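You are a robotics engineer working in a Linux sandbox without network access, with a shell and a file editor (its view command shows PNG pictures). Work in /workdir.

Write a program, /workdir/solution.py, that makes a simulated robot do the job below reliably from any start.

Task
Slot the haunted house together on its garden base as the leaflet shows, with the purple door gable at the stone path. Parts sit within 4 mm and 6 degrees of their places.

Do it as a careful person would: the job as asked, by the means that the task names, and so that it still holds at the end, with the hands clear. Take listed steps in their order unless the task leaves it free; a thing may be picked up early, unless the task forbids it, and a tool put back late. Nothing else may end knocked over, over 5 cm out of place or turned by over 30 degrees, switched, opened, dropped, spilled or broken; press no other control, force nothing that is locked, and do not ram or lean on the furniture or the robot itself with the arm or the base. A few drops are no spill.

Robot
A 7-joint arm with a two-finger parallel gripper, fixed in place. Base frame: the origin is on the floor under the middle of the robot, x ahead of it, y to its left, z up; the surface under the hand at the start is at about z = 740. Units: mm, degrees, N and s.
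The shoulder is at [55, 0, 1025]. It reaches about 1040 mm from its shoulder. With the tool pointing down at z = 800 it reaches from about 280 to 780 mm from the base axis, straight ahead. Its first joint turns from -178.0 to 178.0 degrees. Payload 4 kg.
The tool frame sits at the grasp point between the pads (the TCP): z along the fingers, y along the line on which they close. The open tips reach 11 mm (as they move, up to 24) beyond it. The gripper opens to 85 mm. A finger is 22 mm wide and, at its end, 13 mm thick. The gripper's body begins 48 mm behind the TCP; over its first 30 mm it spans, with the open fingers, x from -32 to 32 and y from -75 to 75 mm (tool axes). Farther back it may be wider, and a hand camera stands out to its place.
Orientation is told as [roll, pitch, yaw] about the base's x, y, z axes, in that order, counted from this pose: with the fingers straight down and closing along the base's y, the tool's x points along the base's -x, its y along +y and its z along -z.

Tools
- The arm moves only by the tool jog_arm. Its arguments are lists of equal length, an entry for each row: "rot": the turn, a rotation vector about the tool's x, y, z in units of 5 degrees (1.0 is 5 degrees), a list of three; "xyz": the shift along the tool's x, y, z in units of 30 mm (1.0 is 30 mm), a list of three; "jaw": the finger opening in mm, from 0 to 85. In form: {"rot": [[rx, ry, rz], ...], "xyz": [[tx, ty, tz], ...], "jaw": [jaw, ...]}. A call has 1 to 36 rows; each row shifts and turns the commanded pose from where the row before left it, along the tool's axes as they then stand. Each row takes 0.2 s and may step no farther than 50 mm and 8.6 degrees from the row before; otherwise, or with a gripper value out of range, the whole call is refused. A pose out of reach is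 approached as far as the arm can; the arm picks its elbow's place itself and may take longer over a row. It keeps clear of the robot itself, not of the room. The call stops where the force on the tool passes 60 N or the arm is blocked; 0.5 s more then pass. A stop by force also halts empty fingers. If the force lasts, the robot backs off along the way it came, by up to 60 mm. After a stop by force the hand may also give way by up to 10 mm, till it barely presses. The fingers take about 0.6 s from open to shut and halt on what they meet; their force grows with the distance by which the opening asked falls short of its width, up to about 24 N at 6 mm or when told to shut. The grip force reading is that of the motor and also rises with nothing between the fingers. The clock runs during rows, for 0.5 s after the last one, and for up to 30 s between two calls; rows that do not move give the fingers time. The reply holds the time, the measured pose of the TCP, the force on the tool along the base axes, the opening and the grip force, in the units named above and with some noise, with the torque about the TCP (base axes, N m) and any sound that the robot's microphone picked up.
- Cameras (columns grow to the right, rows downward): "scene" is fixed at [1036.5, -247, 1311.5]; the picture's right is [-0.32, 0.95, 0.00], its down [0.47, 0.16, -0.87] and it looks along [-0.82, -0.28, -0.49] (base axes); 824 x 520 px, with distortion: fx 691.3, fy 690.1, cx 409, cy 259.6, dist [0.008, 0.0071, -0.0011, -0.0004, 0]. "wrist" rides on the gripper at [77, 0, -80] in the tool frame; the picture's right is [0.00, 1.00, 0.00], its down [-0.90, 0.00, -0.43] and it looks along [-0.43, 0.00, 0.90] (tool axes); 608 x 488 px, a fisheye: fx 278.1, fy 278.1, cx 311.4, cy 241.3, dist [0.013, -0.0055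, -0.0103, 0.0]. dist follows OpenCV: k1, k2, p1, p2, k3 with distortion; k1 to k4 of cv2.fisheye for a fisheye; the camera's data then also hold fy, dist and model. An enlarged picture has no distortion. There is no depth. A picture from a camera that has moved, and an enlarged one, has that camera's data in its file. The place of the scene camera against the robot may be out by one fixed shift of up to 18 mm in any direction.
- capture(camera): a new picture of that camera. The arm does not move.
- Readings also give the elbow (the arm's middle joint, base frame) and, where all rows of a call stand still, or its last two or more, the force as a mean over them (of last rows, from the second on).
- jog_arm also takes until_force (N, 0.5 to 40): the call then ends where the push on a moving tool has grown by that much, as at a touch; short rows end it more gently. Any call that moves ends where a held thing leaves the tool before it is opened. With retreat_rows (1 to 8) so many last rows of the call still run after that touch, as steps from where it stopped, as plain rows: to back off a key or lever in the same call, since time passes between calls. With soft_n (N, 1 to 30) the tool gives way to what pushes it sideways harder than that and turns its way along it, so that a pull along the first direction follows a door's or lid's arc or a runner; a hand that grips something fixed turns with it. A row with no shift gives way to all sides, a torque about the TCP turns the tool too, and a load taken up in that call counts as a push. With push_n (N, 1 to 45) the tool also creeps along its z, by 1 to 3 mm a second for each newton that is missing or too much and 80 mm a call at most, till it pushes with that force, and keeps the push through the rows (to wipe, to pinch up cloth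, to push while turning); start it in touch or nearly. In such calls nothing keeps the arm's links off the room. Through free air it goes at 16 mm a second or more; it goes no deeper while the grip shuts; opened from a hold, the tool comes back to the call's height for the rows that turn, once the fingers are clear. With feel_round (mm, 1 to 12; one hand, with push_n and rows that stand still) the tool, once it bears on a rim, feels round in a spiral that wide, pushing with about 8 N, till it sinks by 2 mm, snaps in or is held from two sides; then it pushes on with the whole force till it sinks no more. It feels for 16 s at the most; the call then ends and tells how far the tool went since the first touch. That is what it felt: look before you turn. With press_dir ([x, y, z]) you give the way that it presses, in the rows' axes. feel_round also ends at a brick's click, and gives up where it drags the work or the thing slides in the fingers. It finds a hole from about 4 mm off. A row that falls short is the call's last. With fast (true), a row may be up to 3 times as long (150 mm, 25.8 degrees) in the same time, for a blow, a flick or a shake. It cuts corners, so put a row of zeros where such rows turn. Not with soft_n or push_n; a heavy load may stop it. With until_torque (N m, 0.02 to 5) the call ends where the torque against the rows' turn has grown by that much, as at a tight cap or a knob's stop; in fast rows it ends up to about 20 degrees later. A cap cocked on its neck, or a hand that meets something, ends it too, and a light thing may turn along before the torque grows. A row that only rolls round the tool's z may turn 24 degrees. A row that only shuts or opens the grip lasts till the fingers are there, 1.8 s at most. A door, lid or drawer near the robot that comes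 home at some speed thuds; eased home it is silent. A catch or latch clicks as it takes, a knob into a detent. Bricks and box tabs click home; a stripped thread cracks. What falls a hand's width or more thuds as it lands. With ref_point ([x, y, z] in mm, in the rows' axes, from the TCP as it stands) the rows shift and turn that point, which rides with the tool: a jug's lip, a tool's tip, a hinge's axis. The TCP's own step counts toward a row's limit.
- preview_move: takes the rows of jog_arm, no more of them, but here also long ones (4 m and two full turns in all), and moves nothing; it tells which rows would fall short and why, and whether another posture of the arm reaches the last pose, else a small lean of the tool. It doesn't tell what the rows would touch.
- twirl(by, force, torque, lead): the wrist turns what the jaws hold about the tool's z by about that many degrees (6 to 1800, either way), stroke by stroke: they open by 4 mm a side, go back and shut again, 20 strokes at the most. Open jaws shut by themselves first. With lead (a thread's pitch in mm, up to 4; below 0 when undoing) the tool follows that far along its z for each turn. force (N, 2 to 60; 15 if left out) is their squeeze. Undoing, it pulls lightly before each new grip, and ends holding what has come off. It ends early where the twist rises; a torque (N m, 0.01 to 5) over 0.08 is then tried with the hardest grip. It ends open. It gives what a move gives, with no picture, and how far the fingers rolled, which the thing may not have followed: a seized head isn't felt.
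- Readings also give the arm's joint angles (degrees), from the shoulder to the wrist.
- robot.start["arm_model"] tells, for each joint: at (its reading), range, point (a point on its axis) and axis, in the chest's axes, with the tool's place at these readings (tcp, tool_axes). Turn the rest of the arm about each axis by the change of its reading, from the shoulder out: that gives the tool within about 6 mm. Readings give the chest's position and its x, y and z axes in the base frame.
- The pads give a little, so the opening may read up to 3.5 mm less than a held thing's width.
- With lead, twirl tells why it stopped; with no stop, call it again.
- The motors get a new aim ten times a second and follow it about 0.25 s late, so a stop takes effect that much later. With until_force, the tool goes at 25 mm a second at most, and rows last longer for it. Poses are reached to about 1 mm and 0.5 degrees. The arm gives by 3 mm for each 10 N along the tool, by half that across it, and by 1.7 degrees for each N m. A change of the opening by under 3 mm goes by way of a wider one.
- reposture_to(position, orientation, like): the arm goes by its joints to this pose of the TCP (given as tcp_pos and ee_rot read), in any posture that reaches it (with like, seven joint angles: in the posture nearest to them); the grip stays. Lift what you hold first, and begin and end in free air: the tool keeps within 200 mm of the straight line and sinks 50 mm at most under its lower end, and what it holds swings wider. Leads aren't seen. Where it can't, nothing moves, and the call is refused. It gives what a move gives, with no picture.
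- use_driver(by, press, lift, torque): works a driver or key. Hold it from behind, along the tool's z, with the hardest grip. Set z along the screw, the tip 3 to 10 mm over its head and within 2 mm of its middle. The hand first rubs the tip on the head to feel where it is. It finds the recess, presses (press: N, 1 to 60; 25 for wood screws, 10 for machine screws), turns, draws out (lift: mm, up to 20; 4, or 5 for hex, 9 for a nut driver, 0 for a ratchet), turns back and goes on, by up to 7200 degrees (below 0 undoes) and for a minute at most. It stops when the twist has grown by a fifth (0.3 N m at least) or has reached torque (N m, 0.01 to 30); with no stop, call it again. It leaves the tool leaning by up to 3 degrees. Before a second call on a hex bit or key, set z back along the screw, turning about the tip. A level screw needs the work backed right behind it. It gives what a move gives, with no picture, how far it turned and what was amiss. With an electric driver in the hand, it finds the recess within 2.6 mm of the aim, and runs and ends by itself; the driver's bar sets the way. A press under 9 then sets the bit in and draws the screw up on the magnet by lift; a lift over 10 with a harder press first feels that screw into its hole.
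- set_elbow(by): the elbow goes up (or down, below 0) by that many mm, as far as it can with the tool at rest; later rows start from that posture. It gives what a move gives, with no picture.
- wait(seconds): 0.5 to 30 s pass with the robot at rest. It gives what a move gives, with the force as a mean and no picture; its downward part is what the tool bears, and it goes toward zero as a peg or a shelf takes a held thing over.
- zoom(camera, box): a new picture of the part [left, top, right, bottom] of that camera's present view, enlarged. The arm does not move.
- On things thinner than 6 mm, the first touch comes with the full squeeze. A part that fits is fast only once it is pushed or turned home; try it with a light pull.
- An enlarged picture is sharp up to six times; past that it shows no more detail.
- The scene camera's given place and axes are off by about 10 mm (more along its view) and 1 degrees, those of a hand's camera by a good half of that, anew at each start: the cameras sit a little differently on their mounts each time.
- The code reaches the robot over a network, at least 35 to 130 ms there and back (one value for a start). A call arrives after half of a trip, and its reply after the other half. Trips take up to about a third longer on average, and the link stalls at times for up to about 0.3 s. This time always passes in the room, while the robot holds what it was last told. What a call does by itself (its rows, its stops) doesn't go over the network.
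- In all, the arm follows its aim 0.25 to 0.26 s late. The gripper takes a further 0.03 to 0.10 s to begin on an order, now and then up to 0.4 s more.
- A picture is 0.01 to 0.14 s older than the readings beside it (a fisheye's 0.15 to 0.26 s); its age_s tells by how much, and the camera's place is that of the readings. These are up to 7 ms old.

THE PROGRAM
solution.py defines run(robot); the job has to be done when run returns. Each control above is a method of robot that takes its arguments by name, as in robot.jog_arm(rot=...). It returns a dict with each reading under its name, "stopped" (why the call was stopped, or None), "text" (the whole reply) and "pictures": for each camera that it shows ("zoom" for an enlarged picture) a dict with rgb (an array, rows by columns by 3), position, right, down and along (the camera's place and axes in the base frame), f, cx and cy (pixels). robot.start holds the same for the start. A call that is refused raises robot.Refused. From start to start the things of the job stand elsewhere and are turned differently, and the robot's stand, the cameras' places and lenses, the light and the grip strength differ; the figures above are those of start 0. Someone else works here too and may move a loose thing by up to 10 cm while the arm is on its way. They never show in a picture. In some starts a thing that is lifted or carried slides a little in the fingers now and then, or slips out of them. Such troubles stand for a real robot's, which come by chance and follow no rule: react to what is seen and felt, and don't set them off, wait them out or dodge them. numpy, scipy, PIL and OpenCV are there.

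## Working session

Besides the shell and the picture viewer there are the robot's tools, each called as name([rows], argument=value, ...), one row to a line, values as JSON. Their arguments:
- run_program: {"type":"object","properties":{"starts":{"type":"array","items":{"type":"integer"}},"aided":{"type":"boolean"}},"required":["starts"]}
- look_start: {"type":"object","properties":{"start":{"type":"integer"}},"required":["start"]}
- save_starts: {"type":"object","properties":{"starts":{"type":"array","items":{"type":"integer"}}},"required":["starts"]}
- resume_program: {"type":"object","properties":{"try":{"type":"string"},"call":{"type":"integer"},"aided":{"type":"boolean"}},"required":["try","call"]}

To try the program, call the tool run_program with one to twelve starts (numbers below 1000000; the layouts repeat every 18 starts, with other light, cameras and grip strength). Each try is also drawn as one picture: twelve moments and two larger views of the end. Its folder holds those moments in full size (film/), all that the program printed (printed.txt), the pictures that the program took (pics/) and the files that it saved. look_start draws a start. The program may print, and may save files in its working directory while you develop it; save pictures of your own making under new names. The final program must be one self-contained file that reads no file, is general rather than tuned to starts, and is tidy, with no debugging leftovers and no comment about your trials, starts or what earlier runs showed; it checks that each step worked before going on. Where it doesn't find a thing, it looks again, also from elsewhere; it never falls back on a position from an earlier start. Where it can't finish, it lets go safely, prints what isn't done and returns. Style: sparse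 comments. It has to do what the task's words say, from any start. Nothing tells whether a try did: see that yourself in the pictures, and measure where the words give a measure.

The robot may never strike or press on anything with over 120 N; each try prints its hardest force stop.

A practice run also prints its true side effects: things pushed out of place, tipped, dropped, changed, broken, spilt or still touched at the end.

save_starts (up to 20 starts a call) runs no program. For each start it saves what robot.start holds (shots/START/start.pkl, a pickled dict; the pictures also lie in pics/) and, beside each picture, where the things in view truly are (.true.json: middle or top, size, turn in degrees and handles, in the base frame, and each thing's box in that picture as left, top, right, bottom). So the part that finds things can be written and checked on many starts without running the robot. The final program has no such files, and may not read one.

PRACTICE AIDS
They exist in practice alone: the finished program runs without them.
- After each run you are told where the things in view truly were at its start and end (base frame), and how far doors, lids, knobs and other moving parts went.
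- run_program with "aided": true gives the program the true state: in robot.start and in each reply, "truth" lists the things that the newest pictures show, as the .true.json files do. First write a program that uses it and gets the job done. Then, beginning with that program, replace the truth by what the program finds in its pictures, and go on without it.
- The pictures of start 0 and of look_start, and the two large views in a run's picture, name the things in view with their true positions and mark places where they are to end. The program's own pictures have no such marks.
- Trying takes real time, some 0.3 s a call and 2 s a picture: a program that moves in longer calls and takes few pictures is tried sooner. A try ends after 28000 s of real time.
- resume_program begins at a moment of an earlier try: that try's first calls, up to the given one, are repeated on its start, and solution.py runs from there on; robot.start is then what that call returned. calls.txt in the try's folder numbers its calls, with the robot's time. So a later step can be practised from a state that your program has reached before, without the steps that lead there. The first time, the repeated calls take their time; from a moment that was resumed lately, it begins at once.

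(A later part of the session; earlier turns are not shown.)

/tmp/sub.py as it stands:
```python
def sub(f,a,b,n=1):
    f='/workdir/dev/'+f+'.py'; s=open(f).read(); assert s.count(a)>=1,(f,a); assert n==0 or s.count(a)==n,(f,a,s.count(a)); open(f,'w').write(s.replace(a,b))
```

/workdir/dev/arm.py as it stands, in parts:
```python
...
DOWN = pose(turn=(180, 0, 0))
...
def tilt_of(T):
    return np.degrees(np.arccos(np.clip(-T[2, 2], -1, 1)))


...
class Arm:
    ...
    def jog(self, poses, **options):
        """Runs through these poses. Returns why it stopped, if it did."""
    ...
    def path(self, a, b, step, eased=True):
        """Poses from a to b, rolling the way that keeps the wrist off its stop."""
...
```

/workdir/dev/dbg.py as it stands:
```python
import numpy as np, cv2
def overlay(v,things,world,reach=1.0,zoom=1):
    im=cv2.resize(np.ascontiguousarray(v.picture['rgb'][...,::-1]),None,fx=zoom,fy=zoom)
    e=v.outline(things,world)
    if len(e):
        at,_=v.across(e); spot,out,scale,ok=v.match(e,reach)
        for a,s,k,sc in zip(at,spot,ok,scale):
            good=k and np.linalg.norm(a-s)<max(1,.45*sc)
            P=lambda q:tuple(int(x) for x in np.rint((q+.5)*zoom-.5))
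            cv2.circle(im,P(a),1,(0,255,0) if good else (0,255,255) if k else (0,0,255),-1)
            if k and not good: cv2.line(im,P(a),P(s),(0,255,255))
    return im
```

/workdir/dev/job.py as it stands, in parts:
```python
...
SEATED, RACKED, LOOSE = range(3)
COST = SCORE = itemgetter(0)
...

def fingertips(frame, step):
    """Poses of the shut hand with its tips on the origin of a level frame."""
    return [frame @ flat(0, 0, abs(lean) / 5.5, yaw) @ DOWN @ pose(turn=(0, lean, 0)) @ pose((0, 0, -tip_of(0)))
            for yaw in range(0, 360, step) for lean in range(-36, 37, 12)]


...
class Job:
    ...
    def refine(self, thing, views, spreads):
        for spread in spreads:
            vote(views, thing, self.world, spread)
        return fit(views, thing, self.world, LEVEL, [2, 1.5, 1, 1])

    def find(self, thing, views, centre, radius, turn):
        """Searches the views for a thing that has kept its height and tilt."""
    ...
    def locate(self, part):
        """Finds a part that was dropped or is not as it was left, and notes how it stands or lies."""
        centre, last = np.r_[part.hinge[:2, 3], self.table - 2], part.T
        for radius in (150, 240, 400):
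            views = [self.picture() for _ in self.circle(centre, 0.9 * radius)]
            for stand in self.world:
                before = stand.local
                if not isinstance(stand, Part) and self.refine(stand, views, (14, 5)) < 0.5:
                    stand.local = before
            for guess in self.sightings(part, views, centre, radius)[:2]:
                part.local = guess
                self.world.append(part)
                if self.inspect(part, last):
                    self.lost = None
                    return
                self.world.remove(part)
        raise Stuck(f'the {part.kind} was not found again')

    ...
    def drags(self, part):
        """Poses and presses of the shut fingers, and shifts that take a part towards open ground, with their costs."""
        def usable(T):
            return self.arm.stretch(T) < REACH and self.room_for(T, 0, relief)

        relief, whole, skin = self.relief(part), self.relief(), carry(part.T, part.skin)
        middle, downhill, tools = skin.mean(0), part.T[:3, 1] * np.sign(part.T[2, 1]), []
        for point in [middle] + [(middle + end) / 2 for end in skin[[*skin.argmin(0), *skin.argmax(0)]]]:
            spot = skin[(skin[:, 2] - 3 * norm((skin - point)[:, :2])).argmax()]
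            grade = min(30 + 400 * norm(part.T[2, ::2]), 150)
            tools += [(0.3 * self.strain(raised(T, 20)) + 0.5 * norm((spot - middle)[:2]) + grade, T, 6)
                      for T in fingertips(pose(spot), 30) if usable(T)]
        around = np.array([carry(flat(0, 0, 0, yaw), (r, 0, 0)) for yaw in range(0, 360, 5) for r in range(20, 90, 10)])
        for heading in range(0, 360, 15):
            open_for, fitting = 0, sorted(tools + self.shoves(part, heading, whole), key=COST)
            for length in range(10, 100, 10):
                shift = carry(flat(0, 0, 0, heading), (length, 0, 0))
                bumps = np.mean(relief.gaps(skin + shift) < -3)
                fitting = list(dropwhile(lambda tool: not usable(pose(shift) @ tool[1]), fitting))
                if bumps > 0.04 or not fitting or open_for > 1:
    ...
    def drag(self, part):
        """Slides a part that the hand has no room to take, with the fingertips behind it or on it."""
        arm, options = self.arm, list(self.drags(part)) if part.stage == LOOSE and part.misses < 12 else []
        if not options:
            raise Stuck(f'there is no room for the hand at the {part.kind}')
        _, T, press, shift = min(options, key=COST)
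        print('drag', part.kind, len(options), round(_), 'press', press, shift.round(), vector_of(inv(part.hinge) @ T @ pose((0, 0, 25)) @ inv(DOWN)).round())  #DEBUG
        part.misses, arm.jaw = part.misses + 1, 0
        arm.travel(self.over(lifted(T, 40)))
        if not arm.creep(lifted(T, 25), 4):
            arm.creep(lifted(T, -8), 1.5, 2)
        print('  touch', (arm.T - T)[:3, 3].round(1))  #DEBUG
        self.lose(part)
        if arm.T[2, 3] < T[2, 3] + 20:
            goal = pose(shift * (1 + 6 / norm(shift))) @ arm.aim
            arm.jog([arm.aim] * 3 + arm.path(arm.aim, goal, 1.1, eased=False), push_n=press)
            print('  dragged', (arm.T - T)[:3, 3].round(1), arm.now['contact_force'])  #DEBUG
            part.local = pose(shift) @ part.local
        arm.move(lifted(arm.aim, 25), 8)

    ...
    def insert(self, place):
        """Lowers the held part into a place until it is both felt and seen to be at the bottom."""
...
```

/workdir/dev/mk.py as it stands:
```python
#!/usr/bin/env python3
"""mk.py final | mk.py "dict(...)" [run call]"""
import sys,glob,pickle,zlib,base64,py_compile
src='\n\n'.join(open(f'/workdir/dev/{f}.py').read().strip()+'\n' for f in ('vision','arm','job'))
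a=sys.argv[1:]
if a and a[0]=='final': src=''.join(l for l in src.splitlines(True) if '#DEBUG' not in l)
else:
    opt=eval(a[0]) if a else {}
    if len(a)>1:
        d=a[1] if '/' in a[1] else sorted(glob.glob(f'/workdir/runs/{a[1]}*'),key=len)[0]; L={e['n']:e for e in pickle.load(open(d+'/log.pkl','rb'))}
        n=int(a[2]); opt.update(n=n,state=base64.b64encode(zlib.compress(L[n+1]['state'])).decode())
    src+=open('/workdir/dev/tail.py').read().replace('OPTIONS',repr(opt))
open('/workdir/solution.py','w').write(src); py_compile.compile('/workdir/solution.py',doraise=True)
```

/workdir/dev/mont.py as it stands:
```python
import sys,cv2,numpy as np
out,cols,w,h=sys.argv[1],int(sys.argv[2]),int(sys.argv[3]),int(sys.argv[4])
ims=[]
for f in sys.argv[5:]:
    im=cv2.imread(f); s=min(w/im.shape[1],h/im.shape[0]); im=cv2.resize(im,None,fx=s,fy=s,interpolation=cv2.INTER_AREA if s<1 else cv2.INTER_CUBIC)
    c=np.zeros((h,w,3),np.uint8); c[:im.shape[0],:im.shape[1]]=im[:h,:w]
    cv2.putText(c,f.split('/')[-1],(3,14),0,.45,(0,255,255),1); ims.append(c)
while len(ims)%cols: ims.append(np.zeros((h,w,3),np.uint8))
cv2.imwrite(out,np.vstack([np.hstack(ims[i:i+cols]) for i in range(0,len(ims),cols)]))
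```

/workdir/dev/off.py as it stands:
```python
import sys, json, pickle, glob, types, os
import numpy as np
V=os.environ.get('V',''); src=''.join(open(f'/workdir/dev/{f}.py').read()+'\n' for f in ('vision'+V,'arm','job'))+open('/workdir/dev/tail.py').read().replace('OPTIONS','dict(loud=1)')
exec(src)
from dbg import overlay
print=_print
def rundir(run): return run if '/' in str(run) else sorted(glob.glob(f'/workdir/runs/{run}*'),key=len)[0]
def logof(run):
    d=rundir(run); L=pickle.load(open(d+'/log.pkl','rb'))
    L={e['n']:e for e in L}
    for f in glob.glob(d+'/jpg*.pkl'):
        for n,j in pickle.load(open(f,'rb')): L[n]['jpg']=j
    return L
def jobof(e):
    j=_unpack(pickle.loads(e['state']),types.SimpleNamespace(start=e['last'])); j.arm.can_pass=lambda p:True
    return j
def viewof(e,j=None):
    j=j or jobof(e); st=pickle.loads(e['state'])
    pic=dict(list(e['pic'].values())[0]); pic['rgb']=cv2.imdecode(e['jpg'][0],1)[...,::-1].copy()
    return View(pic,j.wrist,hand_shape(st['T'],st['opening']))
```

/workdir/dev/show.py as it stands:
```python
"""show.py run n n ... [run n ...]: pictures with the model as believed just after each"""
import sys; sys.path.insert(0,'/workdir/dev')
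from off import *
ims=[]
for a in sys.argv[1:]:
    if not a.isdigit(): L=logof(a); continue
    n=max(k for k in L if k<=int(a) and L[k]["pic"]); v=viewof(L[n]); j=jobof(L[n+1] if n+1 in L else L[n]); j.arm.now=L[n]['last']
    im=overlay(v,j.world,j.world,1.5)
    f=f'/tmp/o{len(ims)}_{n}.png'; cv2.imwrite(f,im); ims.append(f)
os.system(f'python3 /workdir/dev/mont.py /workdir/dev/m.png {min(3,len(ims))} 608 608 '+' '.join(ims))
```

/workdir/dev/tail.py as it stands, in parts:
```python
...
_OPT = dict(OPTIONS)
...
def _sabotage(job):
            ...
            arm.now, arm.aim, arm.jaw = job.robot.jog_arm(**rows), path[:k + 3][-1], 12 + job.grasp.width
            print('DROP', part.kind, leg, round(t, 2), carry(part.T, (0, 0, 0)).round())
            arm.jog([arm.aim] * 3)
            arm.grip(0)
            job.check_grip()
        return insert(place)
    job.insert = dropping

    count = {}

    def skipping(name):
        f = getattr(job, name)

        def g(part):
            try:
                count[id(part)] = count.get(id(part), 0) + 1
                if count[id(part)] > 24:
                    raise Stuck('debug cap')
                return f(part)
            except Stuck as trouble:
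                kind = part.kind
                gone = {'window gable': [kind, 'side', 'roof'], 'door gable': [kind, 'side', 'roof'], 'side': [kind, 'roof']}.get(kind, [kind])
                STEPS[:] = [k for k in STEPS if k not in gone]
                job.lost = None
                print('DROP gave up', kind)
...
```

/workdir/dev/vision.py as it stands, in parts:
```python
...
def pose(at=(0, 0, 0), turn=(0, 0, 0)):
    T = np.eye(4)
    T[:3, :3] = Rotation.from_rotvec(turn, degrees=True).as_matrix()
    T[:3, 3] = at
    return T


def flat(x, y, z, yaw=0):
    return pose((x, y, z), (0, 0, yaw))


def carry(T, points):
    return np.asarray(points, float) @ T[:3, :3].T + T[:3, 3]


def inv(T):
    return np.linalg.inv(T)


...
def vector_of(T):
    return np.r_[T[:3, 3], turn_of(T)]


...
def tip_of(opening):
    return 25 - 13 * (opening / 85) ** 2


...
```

```bash
cd /workdir; python3 - <<'E'
exec(open('/tmp/sub.py').read())
sub('job','''def fingertips(frame, step):
    """Poses of the shut hand with its tips on the origin of a level frame."""
    return [frame @ flat(0, 0, abs(lean) / 5.5, yaw) @ DOWN @ pose(turn=(0, lean, 0)) @ pose((0, 0, -tip_of(0)))
            for yaw in range(0, 360, step) for lean in range(-36, 37, 12)]
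''','''def fingertips(frame, step, heel=False):
    """Poses of the shut hand with its tips, or just their lower edge, on the origin of a level frame."""
    return [frame @ flat(0, 0, 0 if heel else abs(lean) / 5.5, yaw) @ DOWN @ pose(turn=(0, lean, 0))
            @ pose((11 * np.sign(lean) * heel, 0, -tip_of(0))) for yaw in range(0, 360, step) for lean in range(-48, 49, 12)
            if heel or abs(lean) < 40]
''')
sub('job',"for T in fingertips(pose(spot), 30) if usable(T)]","for T in fingertips(pose(spot), 30, heel=True) if usable(T)]")
sub('job',"""                    stand.local = before
            for guess""","""                    stand.local = before
                    self.find(stand, views, before[:2, 3], 100, 30)
            for guess""")
E
cat > dev/t37.py <<'E'
import sys,re,time; sys.path.insert(0,'/workdir/dev')
from off import *
L=logof('035_start258')
for n in (401,428,479):
    j=jobof(L[n]); p=[q for q in j.parts if q.kind=='ghost'][0]; p.misses=0; t=time.time()
    o=sorted(j.drags(p),key=COST); print(n,len(o),round(time.time()-t))
    for c,T,pr,s in o[:3]: print('  ',round(c),pr,s[:2].round(),round(tilt_of(T)),carry(inv(p.T)@T,[(-11,0,25),(11,0,25)]).round().tolist())
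j=jobof(L[443]); ns=[n for n in range(433,443) if L[n]['pic']]; print(ns)
j=jobof(L[ns[0]]); views=[viewof(L[n],j) for n in ns[:4]]
for stand in j.world:
    if not isinstance(stand,Part):
        b=stand.local; s=j.refine(stand,views,(14,5)); stand.local=b; print(stand.kind,round(s,2),j.find(stand,views,b[:2,3],100,30),vector_of(stand.T).round(1))
E
OMP_NUM_THREADS=1 python3 dev/t37.py
```

```text
401 12 1
   -192 6 [-21. -21.] 48 [[10.0, -2.0, 28.0], [2.0, -18.0, 40.0]]
   -189 6 [-26. -15.] 48 [[4.0, -2.0, 4.0], [4.0, -18.0, 19.0]]
   -184 6 [-15. -26.] 48 [[10.0, -2.0, 28.0], [2.0, -18.0, 40.0]]
428 10 1
   -189 6 [-26. -15.] 48 [[4.0, -2.0, 4.0], [4.0, -18.0, 19.0]]
   -189 6 [-21. -21.] 48 [[4.0, -2.0, 4.0], [4.0, -18.0, 19.0]]
   -181 6 [-15. -26.] 48 [[4.0, -2.0, 4.0], [4.0, -18.0, 19.0]]
479 0 1
[436, 438, 440, 442]
find base 0.36 0.91 [ 577.7 -407.8  755.7   -0.    -0.  -133.2]
base 0.33 True [ 577.7 -407.8  755.7   -0.    -0.  -133.2]
find rack 0.68 0.89 [ 433.6 -493.4  755.7   -0.    -0.  -133. ]
rack 0.89 True [ 433.6 -493.4  755.7   -0.    -0.  -133. ]
find rack 0.55 0.87 [ 693.7 -179.7  755.7   -0.    -0.  -132.3]
rack 0.87 True [ 693.7 -179.7  755.7   -0.    -0.  -132.3]
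```

```bash
cd /workdir; python3 - <<'E'
exec(open('/tmp/sub.py').read())
sub('job','''    return [frame @ flat(0, 0, 0 if heel else abs(lean) / 5.5, yaw) @ DOWN @ pose(turn=(0, lean, 0))
            @ pose((11 * np.sign(lean) * heel, 0, -tip_of(0))) for yaw in range(0, 360, step) for lean in range(-48, 49, 12)
            if heel or abs(lean) < 40]
''','''    most = 48 if heel else 36
    return [frame @ flat(0, 0, 0 if heel else abs(lean) / 5.5, yaw) @ DOWN @ pose(turn=(0, lean, 0))
            @ pose((11 * np.sign(lean) * heel, 0, -tip_of(0)))
            for yaw, lean in product(range(0, 360, step), range(-most, most + 1, 12))]
''')
sub('job',"""            arm.jog([arm.aim] * 3 + arm.path(arm.aim, goal, 1.1, eased=False), push_n=press)
""","""            arm.jog([arm.aim] * 3 + arm.path(arm.aim, goal, 1.1, eased=False), push_n=press, press_dir=(-T[2, :3]).tolist())
""")
sub('tail',"""    count = {}
""","""    count = {}
    if _OPT.get('force_drag'):
        moves, drags, done = job.moves, job.drags, []
        job.moves = lambda p: [] if p.stage == LOOSE and len(done) < 2 else moves(p)
        job.shoves = lambda *a: []
        tips = globals()['fingertips']
        globals()['fingertips'] = lambda f, s, heel=False: [T for T in tips(f, s, heel) if not heel or len(done) > 2 or tilt_of(T) > (0, 47, 23)[len(done)]]
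        job.drags = lambda p: done.append(1) or drags(p)
""")
E
python3 dev/mk.py "dict(drops=['ghost'],one='only',leg=1,t=0.7,force_drag=1)" && echo ok
```

```text
ok
```

run_program(starts=[262,263,264,265], aided=true)

```text
start 262: the program ran to its end; ended at 391 s after 117 calls; force stops 0; side effects: none; picture: runs/036_start262/film.png
truly, at the start (base frame, mm): garden base middle [189.0, -659.0, 748.0], turned -91.0 degrees; door gable middle [375.0, -615.0, 811.0], turned 151.0 degrees; window gable middle [20.0, -620.0, 811.0], turned -177.0 degrees; bare tree middle [16.0, -545.0, 796.0], turned -177.0 degrees; ghost middle [447.0, -484.0, 778.0], turned 151.0 degrees; house side middle [411.0, -550.0, 779.0], turned 151.0 degrees; house side middle [12.0, -470.0, 779.0], turned -177.0 degrees; house roof middle [209.0, -436.0, 789.0], turned 11.0 degrees; tea light middle [635.0, -450.0, 759.0], turned 0.0 degrees; tea light middle [705.0, -450.0, 759.0], turned 0.0 degrees; slotted block middle [411.0, -550.0, 748.0], turned 151.0 degrees
truly, at the end (base frame, mm): garden base middle [189.0, -659.0, 748.0], turned -91.0 degrees; door gable middle [375.0, -615.0, 811.0], turned 151.0 degrees; window gable middle [20.0, -620.0, 811.0], turned -177.0 degrees; bare tree middle [16.0, -545.0, 796.0], turned -177.0 degrees; ghost middle [195.0, -697.0, 777.0], turned -126.0 degrees; house side middle [411.0, -550.0, 779.0], turned 151.0 degrees; house side middle [12.0, -470.0, 779.0], turned -177.0 degrees; house roof middle [209.0, -436.0, 789.0], turned 11.0 degrees; slotted block middle [16.0, -545.0, 748.0], turned -177.0 degrees; slotted block middle [411.0, -550.0, 748.0], turned 151.0 degrees
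[27 70s] DROP ghost 1 0.7 [ 186. -688.  905.]
[29 72s] Setback: the ghost slipped
[115 358s] DROP gave up ghost
[115 358s] Setback: the ghost was not found again
[117 391s] The house is together.
real 743 cpu 301

start 263: the program ran to its end; ended at 438 s after 174 calls; force stops 0; side effects: none; picture: runs/036_start263/film.png
truly, at the start (base frame, mm): garden base middle [318.0, -609.0, 748.0], turned -169.0 degrees; door gable middle [510.0, -610.0, 811.0], turned 180.0 degrees; window gable middle [127.0, -556.0, 811.0], turned -173.0 degrees; bare tree middle [118.0, -482.0, 796.0], turned -173.0 degrees; ghost middle [510.0, -460.0, 778.0], turned 180.0 degrees; house side middle [510.0, -535.0, 779.0], turned 180.0 degrees; house side middle [109.0, -407.0, 779.0], turned -173.0 degrees; house roof middle [517.0, -359.0, 789.0], turned -6.0 degrees
truly, at the end (base frame, mm): garden base middle [310.0, -637.0, 748.0], turned -169.0 degrees; door gable middle [510.0, -610.0, 811.0], turned -180.0 degrees; window gable middle [127.0, -556.0, 811.0], turned -173.0 degrees; bare tree middle [118.0, -482.0, 796.0], turned -173.0 degrees; ghost middle [242.0, -601.0, 778.0], turned -169.0 degrees; house side middle [510.0, -535.0, 779.0], turned -180.0 degrees; house side middle [109.0, -407.0, 779.0], turned -173.0 degrees; house roof middle [516.0, -366.0, 789.0], turned -6.0 degrees; slotted block middle [118.0, -482.0, 748.0], turned -173.0 degrees; slotted block middle [510.0, -535.0, 748.0], turned -180.0 degrees; leaflet middle [387.0, -880.0, 873.0], turned -173.0 degrees
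[27 63s] DROP ghost 1 0.7 [ 252. -572.  902.]
[29 66s] Setback: the ghost slipped
[174 438s] The house is together.
real 708 cpu 169

start 264: the program ran to its end; ended at 878 s after 347 calls; force stops 0; side effects: none; picture: runs/036_start264/film.png
truly, at the start (base frame, mm): garden base middle [314.0, -562.0, 748.0], turned -178.0 degrees; door gable middle [564.0, -568.0, 811.0], turned -160.0 degrees; window gable middle [116.0, -576.0, 811.0], turned 175.0 degrees; bare tree middle [123.0, -501.0, 796.0], turned 175.0 degrees; ghost middle [514.0, -427.0, 778.0], turned -160.0 degrees; house side middle [539.0, -498.0, 779.0], turned -160.0 degrees; house side middle [129.0, -427.0, 779.0], turned 175.0 degrees; house roof middle [286.0, -397.0, 789.0], turned -170.0 degrees; slotted block middle [123.0, -501.0, 748.0], turned 175.0 degrees
truly, at the end (base frame, mm): garden base middle [308.0, -579.0, 748.0], turned -178.0 degrees; door gable middle [565.0, -569.0, 811.0], turned -161.0 degrees; window gable middle [116.0, -576.0, 811.0], turned 175.0 degrees; bare tree middle [123.0, -501.0, 796.0], turned 175.0 degrees; ghost middle [247.0, -533.0, 778.0], turned 2.0 degrees; house side middle [539.0, -498.0, 779.0], turned -161.0 degrees; house side middle [129.0, -427.0, 779.0], turned 175.0 degrees; house roof middle [259.0, -406.0, 789.0], turned -177.0 degrees; slotted block middle [123.0, -501.0, 748.0], turned 175.0 degrees; slotted block middle [539.0, -498.0, 748.0], turned -161.0 degrees; leaflet middle [261.0, -811.0, 873.0], turned -177.0 degrees
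[26 60s] DROP ghost 1 0.7 [ 255. -520.  902.]
[28 63s] Setback: the ghost slipped
[154 391s] Setback: the arm was stopped in row 8: the held thing left the tool; the commanded pose is now the measured one
[187 483s] Setback: the arm was stopped in row 10: the held thing left the tool; the commanded pose is now the measured one
[323 824s] Setback: the ghost slipped
[347 878s] The house is together.
real 1276 cpu 392

start 265: the program ran to its end; ended at 425 s after 174 calls; force stops 0; side effects: none; picture: runs/036_start265/film.png
truly, at the start (base frame, mm): garden base middle [224.0, -608.0, 748.0], turned 174.0 degrees; door gable middle [425.0, -582.0, 811.0], turned 175.0 degrees; window gable middle [7.0, -584.0, 811.0], turned 177.0 degrees; bare tree middle [11.0, -509.0, 796.0], turned 177.0 degrees; ghost middle [439.0, -433.0, 778.0], turned 175.0 degrees; house side middle [432.0, -508.0, 779.0], turned 175.0 degrees; house side middle [15.0, -434.0, 779.0], turned 177.0 degrees; house roof middle [199.0, -409.0, 789.0], turned -82.0 degrees; slotted block middle [11.0, -509.0, 748.0], turned 177.0 degrees; short leg middle [-304.0, -631.0, 775.0], turned 0.0 degrees; short leg middle [-304.0, -677.0, 775.0], turned 0.0 degrees; long leg middle [-296.0, -723.0, 777.0], turned 0.0 degrees; leg block middle [-300.0, -700.0, 751.0], turned 180.0 degrees; long leg middle [-296.0, -769.0, 777.0], turned 0.0 degrees
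truly, at the end (base frame, mm): garden base middle [224.0, -608.0, 748.0], turned 174.0 degrees; door gable middle [425.0, -582.0, 811.0], turned 175.0 degrees; window gable middle [7.0, -584.0, 811.0], turned 177.0 degrees; bare tree middle [11.0, -509.0, 796.0], turned 177.0 degrees; ghost middle [170.0, -553.0, 778.0], turned 174.0 degrees; house side middle [432.0, -508.0, 779.0], turned 175.0 degrees; house side middle [15.0, -434.0, 779.0], turned 177.0 degrees; house roof middle [199.0, -409.0, 789.0], turned -82.0 degrees; slotted block middle [11.0, -509.0, 748.0], turned 177.0 degrees; slotted block middle [432.0, -508.0, 748.0], turned 175.0 degrees; leaflet middle [181.0, -843.0, 873.0], turned 171.0 degrees
[26 63s] DROP ghost 1 0.7 [ 170. -555.  901.]
[28 66s] Setback: the ghost slipped
[174 425s] The house is together.
real 681 cpu 162
```

```bash
cd /workdir; for d in runs/036*; do echo $d; grep -E "drag|touch|DROP|Setback|inspect|Stopped|find base" $d/dbg.txt | cut -c1-170; done
```

```text
runs/036_start262
[27 70s] DROP ghost 1 0.7 [ 186. -688.  905.]
[29 72s] Setback: the ghost slipped
[51 124s] inspect ghost 0.29 [  47.5 -625.2  740.5] [[0.05, -0.88, 0.47], [-1.0, -0.03, 0.05]]
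[71 205s] inspect ghost 0.27 [  27.5 -628.2  741.1] [[-0.15, -0.85, 0.5], [0.87, 0.12, 0.47]]
[83 242s] inspect ghost 0.13 [  37.9 -631.5  763.7] [[0.07, -0.54, -0.84], [1.0, -0.0, 0.09]]
[103 321s] inspect ghost 0.12 [  32.5 -622.8  741. ] [[-0.68, 0.22, -0.7], [0.73, 0.34, -0.59]]
[115 358s] inspect ghost 0.29 [ 366.5 -824.2  769.5] [[-0.63, 0.77, 0.08], [0.53, 0.35, 0.77]]
[115 358s] DROP gave up ghost
[115 358s] Setback: the ghost was not found again
runs/036_start263
[27 63s] DROP ghost 1 0.7 [ 252. -572.  902.]
[29 66s] Setback: the ghost slipped
[51 106s] inspect ghost 0.78 [ 323.2 -582.6  757.3] [[-0.01, 0.01, 1.0], [0.1, -1.0, 0.01]]
[51 106s] drag ghost 48 -238 press 6 [ -5. -19.   0.] [  5.  -6.  10. -25. -43. -56.]
[54 122s]   touch [-0.9  0.7 -0.5]
[55 128s]   dragged [ -6.1 -24.9  -0.7] [0.9, 2.8, 6.6]
[78 171s] inspect ghost 0.81 [ 319.9 -604.7  757.7] [[0.01, 0.01, 1.0], [0.1, -0.99, 0.01]]
[78 171s] drag ghost 48 -242 press 6 [-14. -14.   0.] [  4.  -9.   6. -13. -22. -59.]
[81 187s]   touch [-2.2  0.8 -1.1]
[82 193s]   dragged [-18.5 -16.7  -1.3] [1.7, 2.0, 5.6]
[105 237s] inspect ghost 0.76 [ 309.5 -617.   758.1] [[0.0, -0.0, -1.0], [0.12, -0.99, 0.0]]
[140 338s] inspect ghost 0.91 [ 350.8 -560.7  757.7] [[0.0, -0.0, -1.0], [-0.19, 0.98, -0.0]]
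runs/036_start264
[26 60s] DROP ghost 1 0.7 [ 255. -520.  902.]
[28 63s] Setback: the ghost slipped
[50 105s] inspect ghost 0.82 [ 362.2 -525.8  757.2] [[0.0, -0.01, -1.0], [1.0, 0.04, 0.0]]
[50 105s] drag ghost 48 -236 press 6 [-17. -10.   0.] [  4.  -8.  10. -25. -43. -56.]
[53 120s]   touch [ 0.6 -0.7  8.7]
[54 126s]   dragged [-21.  -12.7  -0.8] [1.6, 0.4, 5.1]
[77 169s] inspect ghost 0.85 [ 357.5 -529.4  757.5] [[0.01, 0.0, 1.0], [1.0, 0.06, -0.01]]
[77 169s] drag ghost 48 -240 press 6 [-14. -14.   0.] [  5.  -7.   6. -13. -22. -59.]
[80 185s]   touch [-2.7 -0.1 -1.1]
[81 191s]   dragged [-18.6 -18.2  -1.3] [1.2, 1.9, 7.1]
[104 234s] inspect ghost 0.87 [ 348.8 -542.4  757.6] [[-0.0, 0.0, 1.0], [1.0, 0.06, 0.0]]
[140 333s] inspect ghost 0.88 [ 380.4 -512.2  757.1] [[-0.0, 0.01, 1.0], [-0.03, 1.0, -0.01]]
[154 391s] Setback: the arm was stopped in row 8: the held thing left the tool; the commanded pose is now the measured one
[176 432s] inspect ghost 0.86 [ 378.8 -544.4  757. ] [[0.01, 0.0, 1.0], [0.02, -1.0, 0.0]]
[187 483s] Setback: the arm was stopped in row 10: the held thing left the tool; the commanded pose is now the measured one
[209 522s] inspect ghost 0.90 [ 424.6 -494.3  749.4] [[0.3, 0.12, 0.95], [-0.18, -0.97, 0.18]]
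[209 522s] drag ghost 54 -67 press 6 [-8. 29.  0.] [ -1.   1.   2.   0.   0. -60.]
[212 539s]   touch [-0.2 -0.7  1.6]
[213 547s]   dragged [-9.9 33.2 -9.7] [0.4, -1.7, 5.5]
[236 585s] inspect ghost 0.76 [ 420.  -477.6  741.5] [[-0.0, 0.0, 1.0], [-0.14, -0.99, 0.0]]
[236 585s] drag ghost 31 -203 press 6 [-10.  17.   0.] [  1.  -0.   2.   0.   0. -60.]
[239 602s]   touch [-1.1  2.2 -1.3]
[240 608s]   dragged [-12.9  22.3  -0.9] [0.5, -1.9, 5.3]
[263 649s] inspect ghost 0.87 [ 406.5 -455.5  741.3] [[0.0, -0.0, -1.0], [-0.14, -0.99, 0.0]]
[301 749s] inspect ghost 0.87 [ 477.4 -459.2  757.9] [[-0.0, -0.0, -1.0], [-0.99, -0.13, 0.0]]
[323 824s] Setback: the ghost slipped
[345 872s] inspect ghost 0.91 [ 246.2 -534.1  777.5] [[0.03, -1.0, -0.0], [-0.0, -0.0, 1.0]]
runs/036_start265
[26 63s] DROP ghost 1 0.7 [ 170. -555.  901.]
[28 66s] Setback: the ghost slipped
[50 107s] inspect ghost 0.89 [ 242.6 -498.5  741.5] [[0.0, -0.0, -1.0], [0.28, 0.96, -0.0]]
[50 107s] drag ghost 6 -169 press 6 [20.  0.  0.] [  9.  -0.  10.   0. -48.   0.]
[53 126s]   touch [-1.2 -1.  -0.8]
[54 132s]   dragged [23.5 -1.6 -0.8] [-2.0, 0.0, 6.7]
[77 178s] inspect ghost 0.91 [ 268.  -498.2  741.4] [[0.0, -0.0, -1.0], [0.28, 0.96, -0.0]]
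[77 178s] drag ghost 22 -193 press 6 [19.  5.  0.] [  6.  -9.   6. -13. -22. -59.]
[80 194s]   touch [ 0.3  1.1 -1.1]
[81 200s]   dragged [24.7  5.2 -1.2] [-1.8, -0.3, 4.4]
[104 243s] inspect ghost 0.90 [ 292.1 -493.3  741.4] [[-0.0, 0.0, 1.0], [0.28, 0.96, -0.0]]
[141 331s] inspect ghost 0.82 [ 284.5 -551.   758. ] [[-0.01, 0.0, 1.0], [0.31, 0.95, -0.0]]
```

```bash
cd /workdir; grep -E "hunt|find" runs/036_start262/dbg.txt | cut -c1-190; python3 - <<'E'
import pickle
L=pickle.load(open('/workdir/runs/036_start262/log.pkl','rb'))
print([(e['n'],e['name']) for e in L if 28<e['n']<45])
print([t for t in L[37]['truth'] if t['name']=='ghost'])
E
OMP_NUM_THREADS=1 python3 dev/show.py 036_start262 33 35 37 39 53 55 >/dev/null 2>&1
```

```text
[15 22s] find rack 0.54 0.74 [  15.6 -545.4  756.1   -0.    -0.  -176.8]
[15 22s] find rack 0.49 0.77 [ 410.2 -550.1  756.1    0.     0.   151.2]
[15 22s] find roof 0.67 0.74 [ 209.3 -436.2  740.1   -0.    -0.  -168.9]
[39 85s] hunt ghost 0.23+0.53 0.22+0.52 0.21+0.52 0.19+0.49 0.23+0.49 0.25+0.49 0.19+0.49 0.32+0.48 0.10+0.53 0.08+0.53 0.08+0.53
[39 85s] hunt ghost 0.15+0.46 0.15+0.44 0.13+0.44 0.17+0.43 0.13+0.43 0.16+0.43 0.16+0.42 0.15+0.41
[39 85s] hunt ghost 0.22+0.34 0.24+0.34 0.21+0.33 0.22+0.32 0.21+0.32 0.13+0.31 0.18+0.30 0.20+0.30
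[51 124s] hunt ghost 0.18+0.19 0.19+0.18 0.16+0.17 0.22+0.17 0.22+0.17 0.15+0.17 0.17+0.17 0.21+0.17 0.00+0.19 0.16+0.19 0.00+0.19
[51 124s] hunt ghost 0.35+0.16 0.31+0.16 0.21+0.16 0.29+0.16 0.19+0.15 0.25+0.15 0.20+0.15 0.26+0.15
[59 166s] hunt ghost 0.31+0.35 0.32+0.34 0.19+0.34 0.17+0.34 0.16+0.33 0.17+0.33 0.29+0.33 0.25+0.32 0.00+0.35 0.00+0.35 0.00+0.35
[59 166s] hunt ghost 0.19+0.32 0.20+0.32 0.20+0.30 0.19+0.30 0.22+0.29 0.19+0.29 0.19+0.29 0.16+0.27
[59 166s] hunt ghost 0.23+0.25 0.20+0.24 0.28+0.23 0.30+0.23 0.13+0.23 0.19+0.23 0.23+0.22 0.29+0.22
[59 166s] hunt ghost 0.30+0.24 0.25+0.24 0.21+0.23 0.23+0.22 0.25+0.22 0.29+0.21 0.19+0.21 0.29+0.21
[71 205s] hunt ghost 0.16+0.23 0.17+0.22 0.12+0.22 0.18+0.21 0.20+0.21 0.19+0.21 0.16+0.20 0.16+0.19 0.42+0.23 0.12+0.23 0.00+0.23
[71 205s] hunt ghost 0.16+0.18 0.12+0.17 0.18+0.17 0.18+0.17 0.16+0.16 0.15+0.16 0.19+0.16 0.19+0.16
[83 242s] hunt ghost 0.14+0.22 0.18+0.22 0.16+0.21 0.21+0.21 0.17+0.21 0.17+0.21 0.12+0.21 0.14+0.21 0.17+0.22 0.11+0.22 0.00+0.22
[83 242s] hunt ghost 0.19+0.18 0.17+0.17 0.14+0.17 0.17+0.17 0.22+0.16 0.18+0.16 0.17+0.15 0.19+0.15
[91 288s] hunt ghost 0.00+0.43 0.00+0.43 0.45+0.42 0.00+0.42 0.45+0.41 0.39+0.40 0.00+0.40 0.00+0.40 0.52+0.43 0.00+0.43 0.16+0.43
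[91 288s] hunt ghost 0.23+0.37 0.59+0.37 0.00+0.37 0.42+0.36 0.52+0.36 0.59+0.35 0.00+0.35 0.39+0.35
[103 321s] hunt ghost 0.21+0.19 0.16+0.19 0.16+0.19 0.17+0.19 0.17+0.19 0.19+0.18 0.19+0.18 0.13+0.18 0.49+0.19 0.11+0.19 0.00+0.19
[103 321s] hunt ghost 0.18+0.19 0.16+0.18 0.19+0.17 0.21+0.17 0.17+0.17 0.16+0.17 0.14+0.16 0.16+0.16
[115 358s] hunt ghost 0.32+0.26 0.29+0.25 0.28+0.25 0.40+0.24 0.34+0.24 0.28+0.24 0.33+0.22 0.22+0.21 0.27+0.26 0.08+0.26 0.00+0.26
[115 358s] hunt ghost 0.25+0.12 0.32+0.08 0.17+0.08 0.26+0.08 0.37+0.07 0.22+0.06 0.23+0.06 0.17+0.06
[(29, 'jog_arm'), (30, 'jog_arm'), (31, 'jog_arm'), (32, 'jog_arm'), (33, 'capture'), (34, 'jog_arm'), (35, 'capture'), (36, 'jog_arm'), (37, 'capture'), (38, 'jog_arm'), (39, 'capture'), (40, 'jog_arm'), (41, 'capture'), (42, 'zoom'), (43, 'jog_arm'), (44, 'capture')]
[{'name': 'ghost', 'centre': [195.0, -697.0, 777.0], 'size': [46.0, 4.0, 67.0], 'yaw': -126.0, 'tilt': 80, 'foot_top_z': [748.0, 805.0]}]
```

View /workdir/dev/m.png

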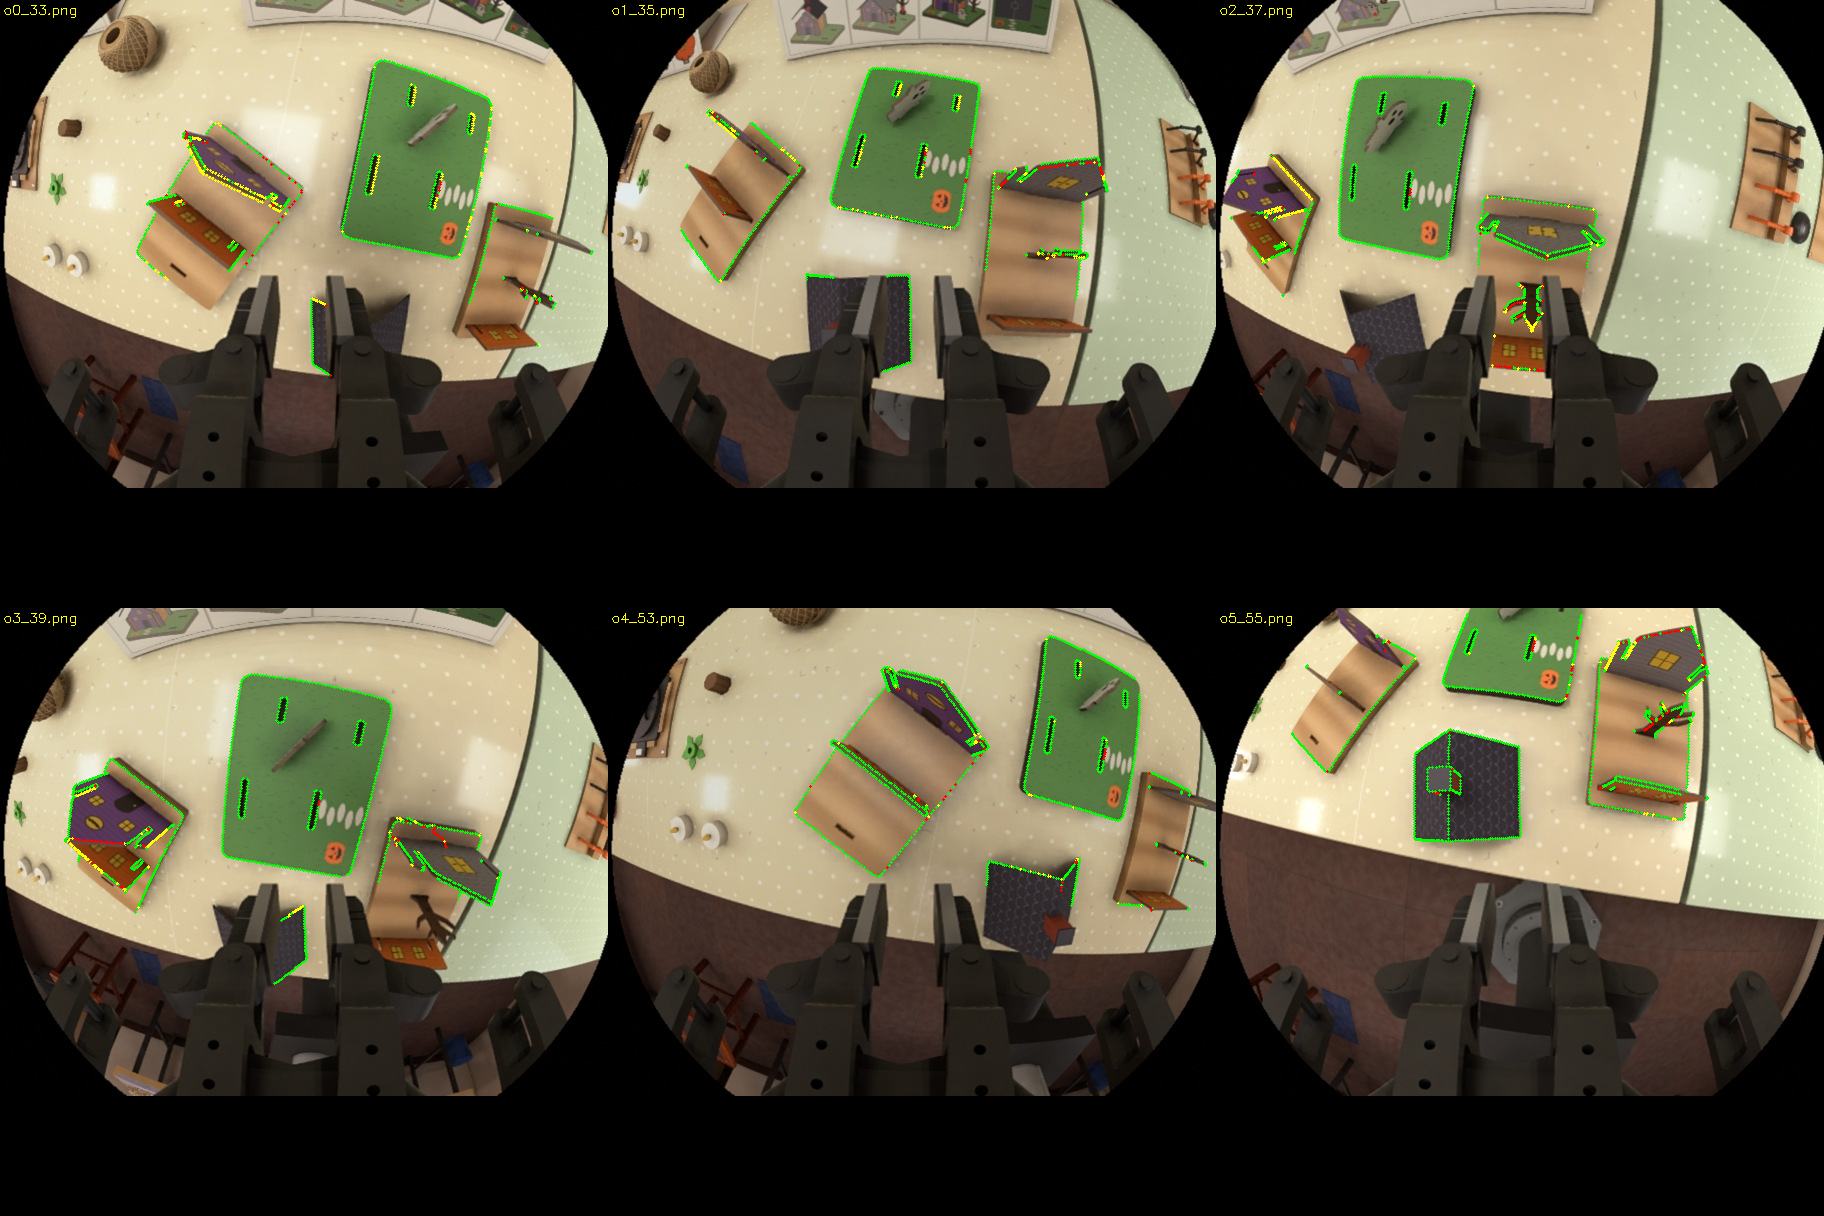

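```bash
cd /workdir && ls dev runs | head -100 && wc -l dev/*.py && grep -n ", 6)" dev/job.py && cat /tmp/sub.py
```

```text
dev:
arm.py
arm_v10.py
arm_v11.py
arm_v7.py
arm_v8.py
arm_v9.py
b1.py
b2.py
c1.py
c2.py
cases.pkl
cases.py
chk.py
crop.py
dbg.py
drops.py
ev.py
exp_drag.py
final_v1.py
final_v2.py
final_v3.py
fit1.py
fit2.py
fit3.py
h1.py
h2.py
hb.py
hc.py
head.py
hs.npy
job.py
job_v10.py
job_v11.py
job_v12.py
job_v3.py
job_v4.py
job_v5.py
job_v7.py
job_v8.py
job_v9.py
k1.py
k2.py
k3.py
k4.py
k5.py
k6.py
k7.py
lib.py
llr.py
m.png
m2.png
mk.py
mont.py
off.py
off_v2.py
r1.py
r2.py
r_bare_tree.png
r_door_gable.png
r_ghost.png
r_house_side.png
r_window_gable.png
reach.py
show.py
slip.py
survey.py
sv0.png
sv1.png
t1.py
t10.py
t11.py
t12.py
t13.py
t14.py
t15.py
t16.py
t17.py
t18.py
t19.py
t2.py
t20.py
t21.py
t22.py
t23.py
t24.py
t25.py
t26.py
t27.py
t28.py
t29.py
t3.py
t30.py
t31.py
t32.py
t33.py
t34.py
t35.py
t36.py
t37.py
    189 dev/arm.py
    189 dev/arm_v10.py
    189 dev/arm_v11.py
    185 dev/arm_v7.py
    189 dev/arm_v8.py
    189 dev/arm_v9.py
     32 dev/b1.py
     37 dev/b2.py
     19 dev/c1.py
     38 dev/c2.py
     18 dev/cases.py
     13 dev/chk.py
     11 dev/crop.py
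     12 dev/dbg.py
     17 dev/drops.py
     34 dev/ev.py
     31 dev/exp_drag.py
   1514 dev/final_v1.py
   1550 dev/final_v2.py
   1609 dev/final_v3.py
     35 dev/fit1.py
     38 dev/fit2.py
     13 dev/fit3.py
     49 dev/h1.py
     14 dev/h2.py
     18 dev/hb.py
     14 dev/hc.py
     33 dev/head.py
    814 dev/job.py
    773 dev/job_v10.py
    801 dev/job_v11.py
    806 dev/job_v12.py
    597 dev/job_v3.py
    653 dev/job_v4.py
    648 dev/job_v5.py
    714 dev/job_v7.py
    733 dev/job_v8.py
    754 dev/job_v9.py
     25 dev/k1.py
     17 dev/k2.py
     28 dev/k3.py
     35 dev/k4.py
     18 dev/k5.py
     17 dev/k6.py
      9 dev/k7.py
     30 dev/lib.py
     14 dev/llr.py
     13 dev/mk.py
      9 dev/mont.py
     20 dev/off.py
     44 dev/off_v2.py
     19 dev/r1.py
     15 dev/r2.py
     13 dev/reach.py
     10 dev/show.py
     21 dev/slip.py
     17 dev/survey.py
     11 dev/t1.py
     32 dev/t10.py
     30 dev/t11.py
     27 dev/t12.py
     26 dev/t13.py
      7 dev/t14.py
     16 dev/t15.py
     10 dev/t16.py
     21 dev/t17.py
      7 dev/t18.py
      9 dev/t19.py
     43 dev/t2.py
     16 dev/t20.py
      7 dev/t21.py
     20 dev/t22.py
     26 dev/t23.py
     28 dev/t24.py
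     17 dev/t25.py
     17 dev/t26.py
     15 dev/t27.py
     13 dev/t28.py
     36 dev/t29.py
     63 dev/t3.py
     15 dev/t30.py
     24 dev/t31.py
     16 dev/t32.py
     12 dev/t33.py
      7 dev/t34.py
     26 dev/t35.py
     15 dev/t36.py
     12 dev/t37.py
     12 dev/t4.py
     23 dev/t5.py
     33 dev/t6.py
      7 dev/t7.py
     13 dev/t8.py
     23 dev/t9.py
    196 dev/tail.py
    514 dev/task.py
    425 dev/task_v1.py
    514 dev/task_v2.py
     26 dev/tints.py
     22 dev/tints2.py
     11 dev/v1.py
     18 dev/v2.py
      6 dev/var_e200.py
      6 dev/var_e90.py
    639 dev/vision.py
    634 dev/vision_v10.py
    634 dev/vision_v11.py
    437 dev/vision_v2.py
    472 dev/vision_v3.py
    493 dev/vision_v4.py
    564 dev/vision_v5.py
    575 dev/vision_v6.py
    626 dev/vision_v7.py
    631 dev/vision_v8.py
    632 dev/vision_v9.py
     14 dev/why.py
  22770 total
19:GABLE_TIPS = [(0, 69, 6), (0, 107, 20), (22, 78, 25), (-22, 78, 25)]
21:        'roof': [(0, 69, 0)], 'ghost': [(0, 18, 6), (0, 41, 20)], 'tree': [(0, 37, 6), (0, 74, 20)]}
201:            self.place_by_colour(base, [far], first[:2, 3], 60, 6)
458:            tools += [(0.3 * self.strain(raised(T, 20)) + 0.5 * norm((spot - middle)[:2]) + grade, T, 6)
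588:        blocked = arm.creep(above, 6)
630:        return abs(self.arm.now['opening'] - self.grasp.width) < min(0.14 * self.grasp.width + 1.5, 6)
def sub(f,a,b,n=1):
    f='/workdir/dev/'+f+'.py'; s=open(f).read(); assert s.count(a)>=1,(f,a); assert n==0 or s.count(a)==n,(f,a,s.count(a)); open(f,'w').write(s.replace(a,b))
```

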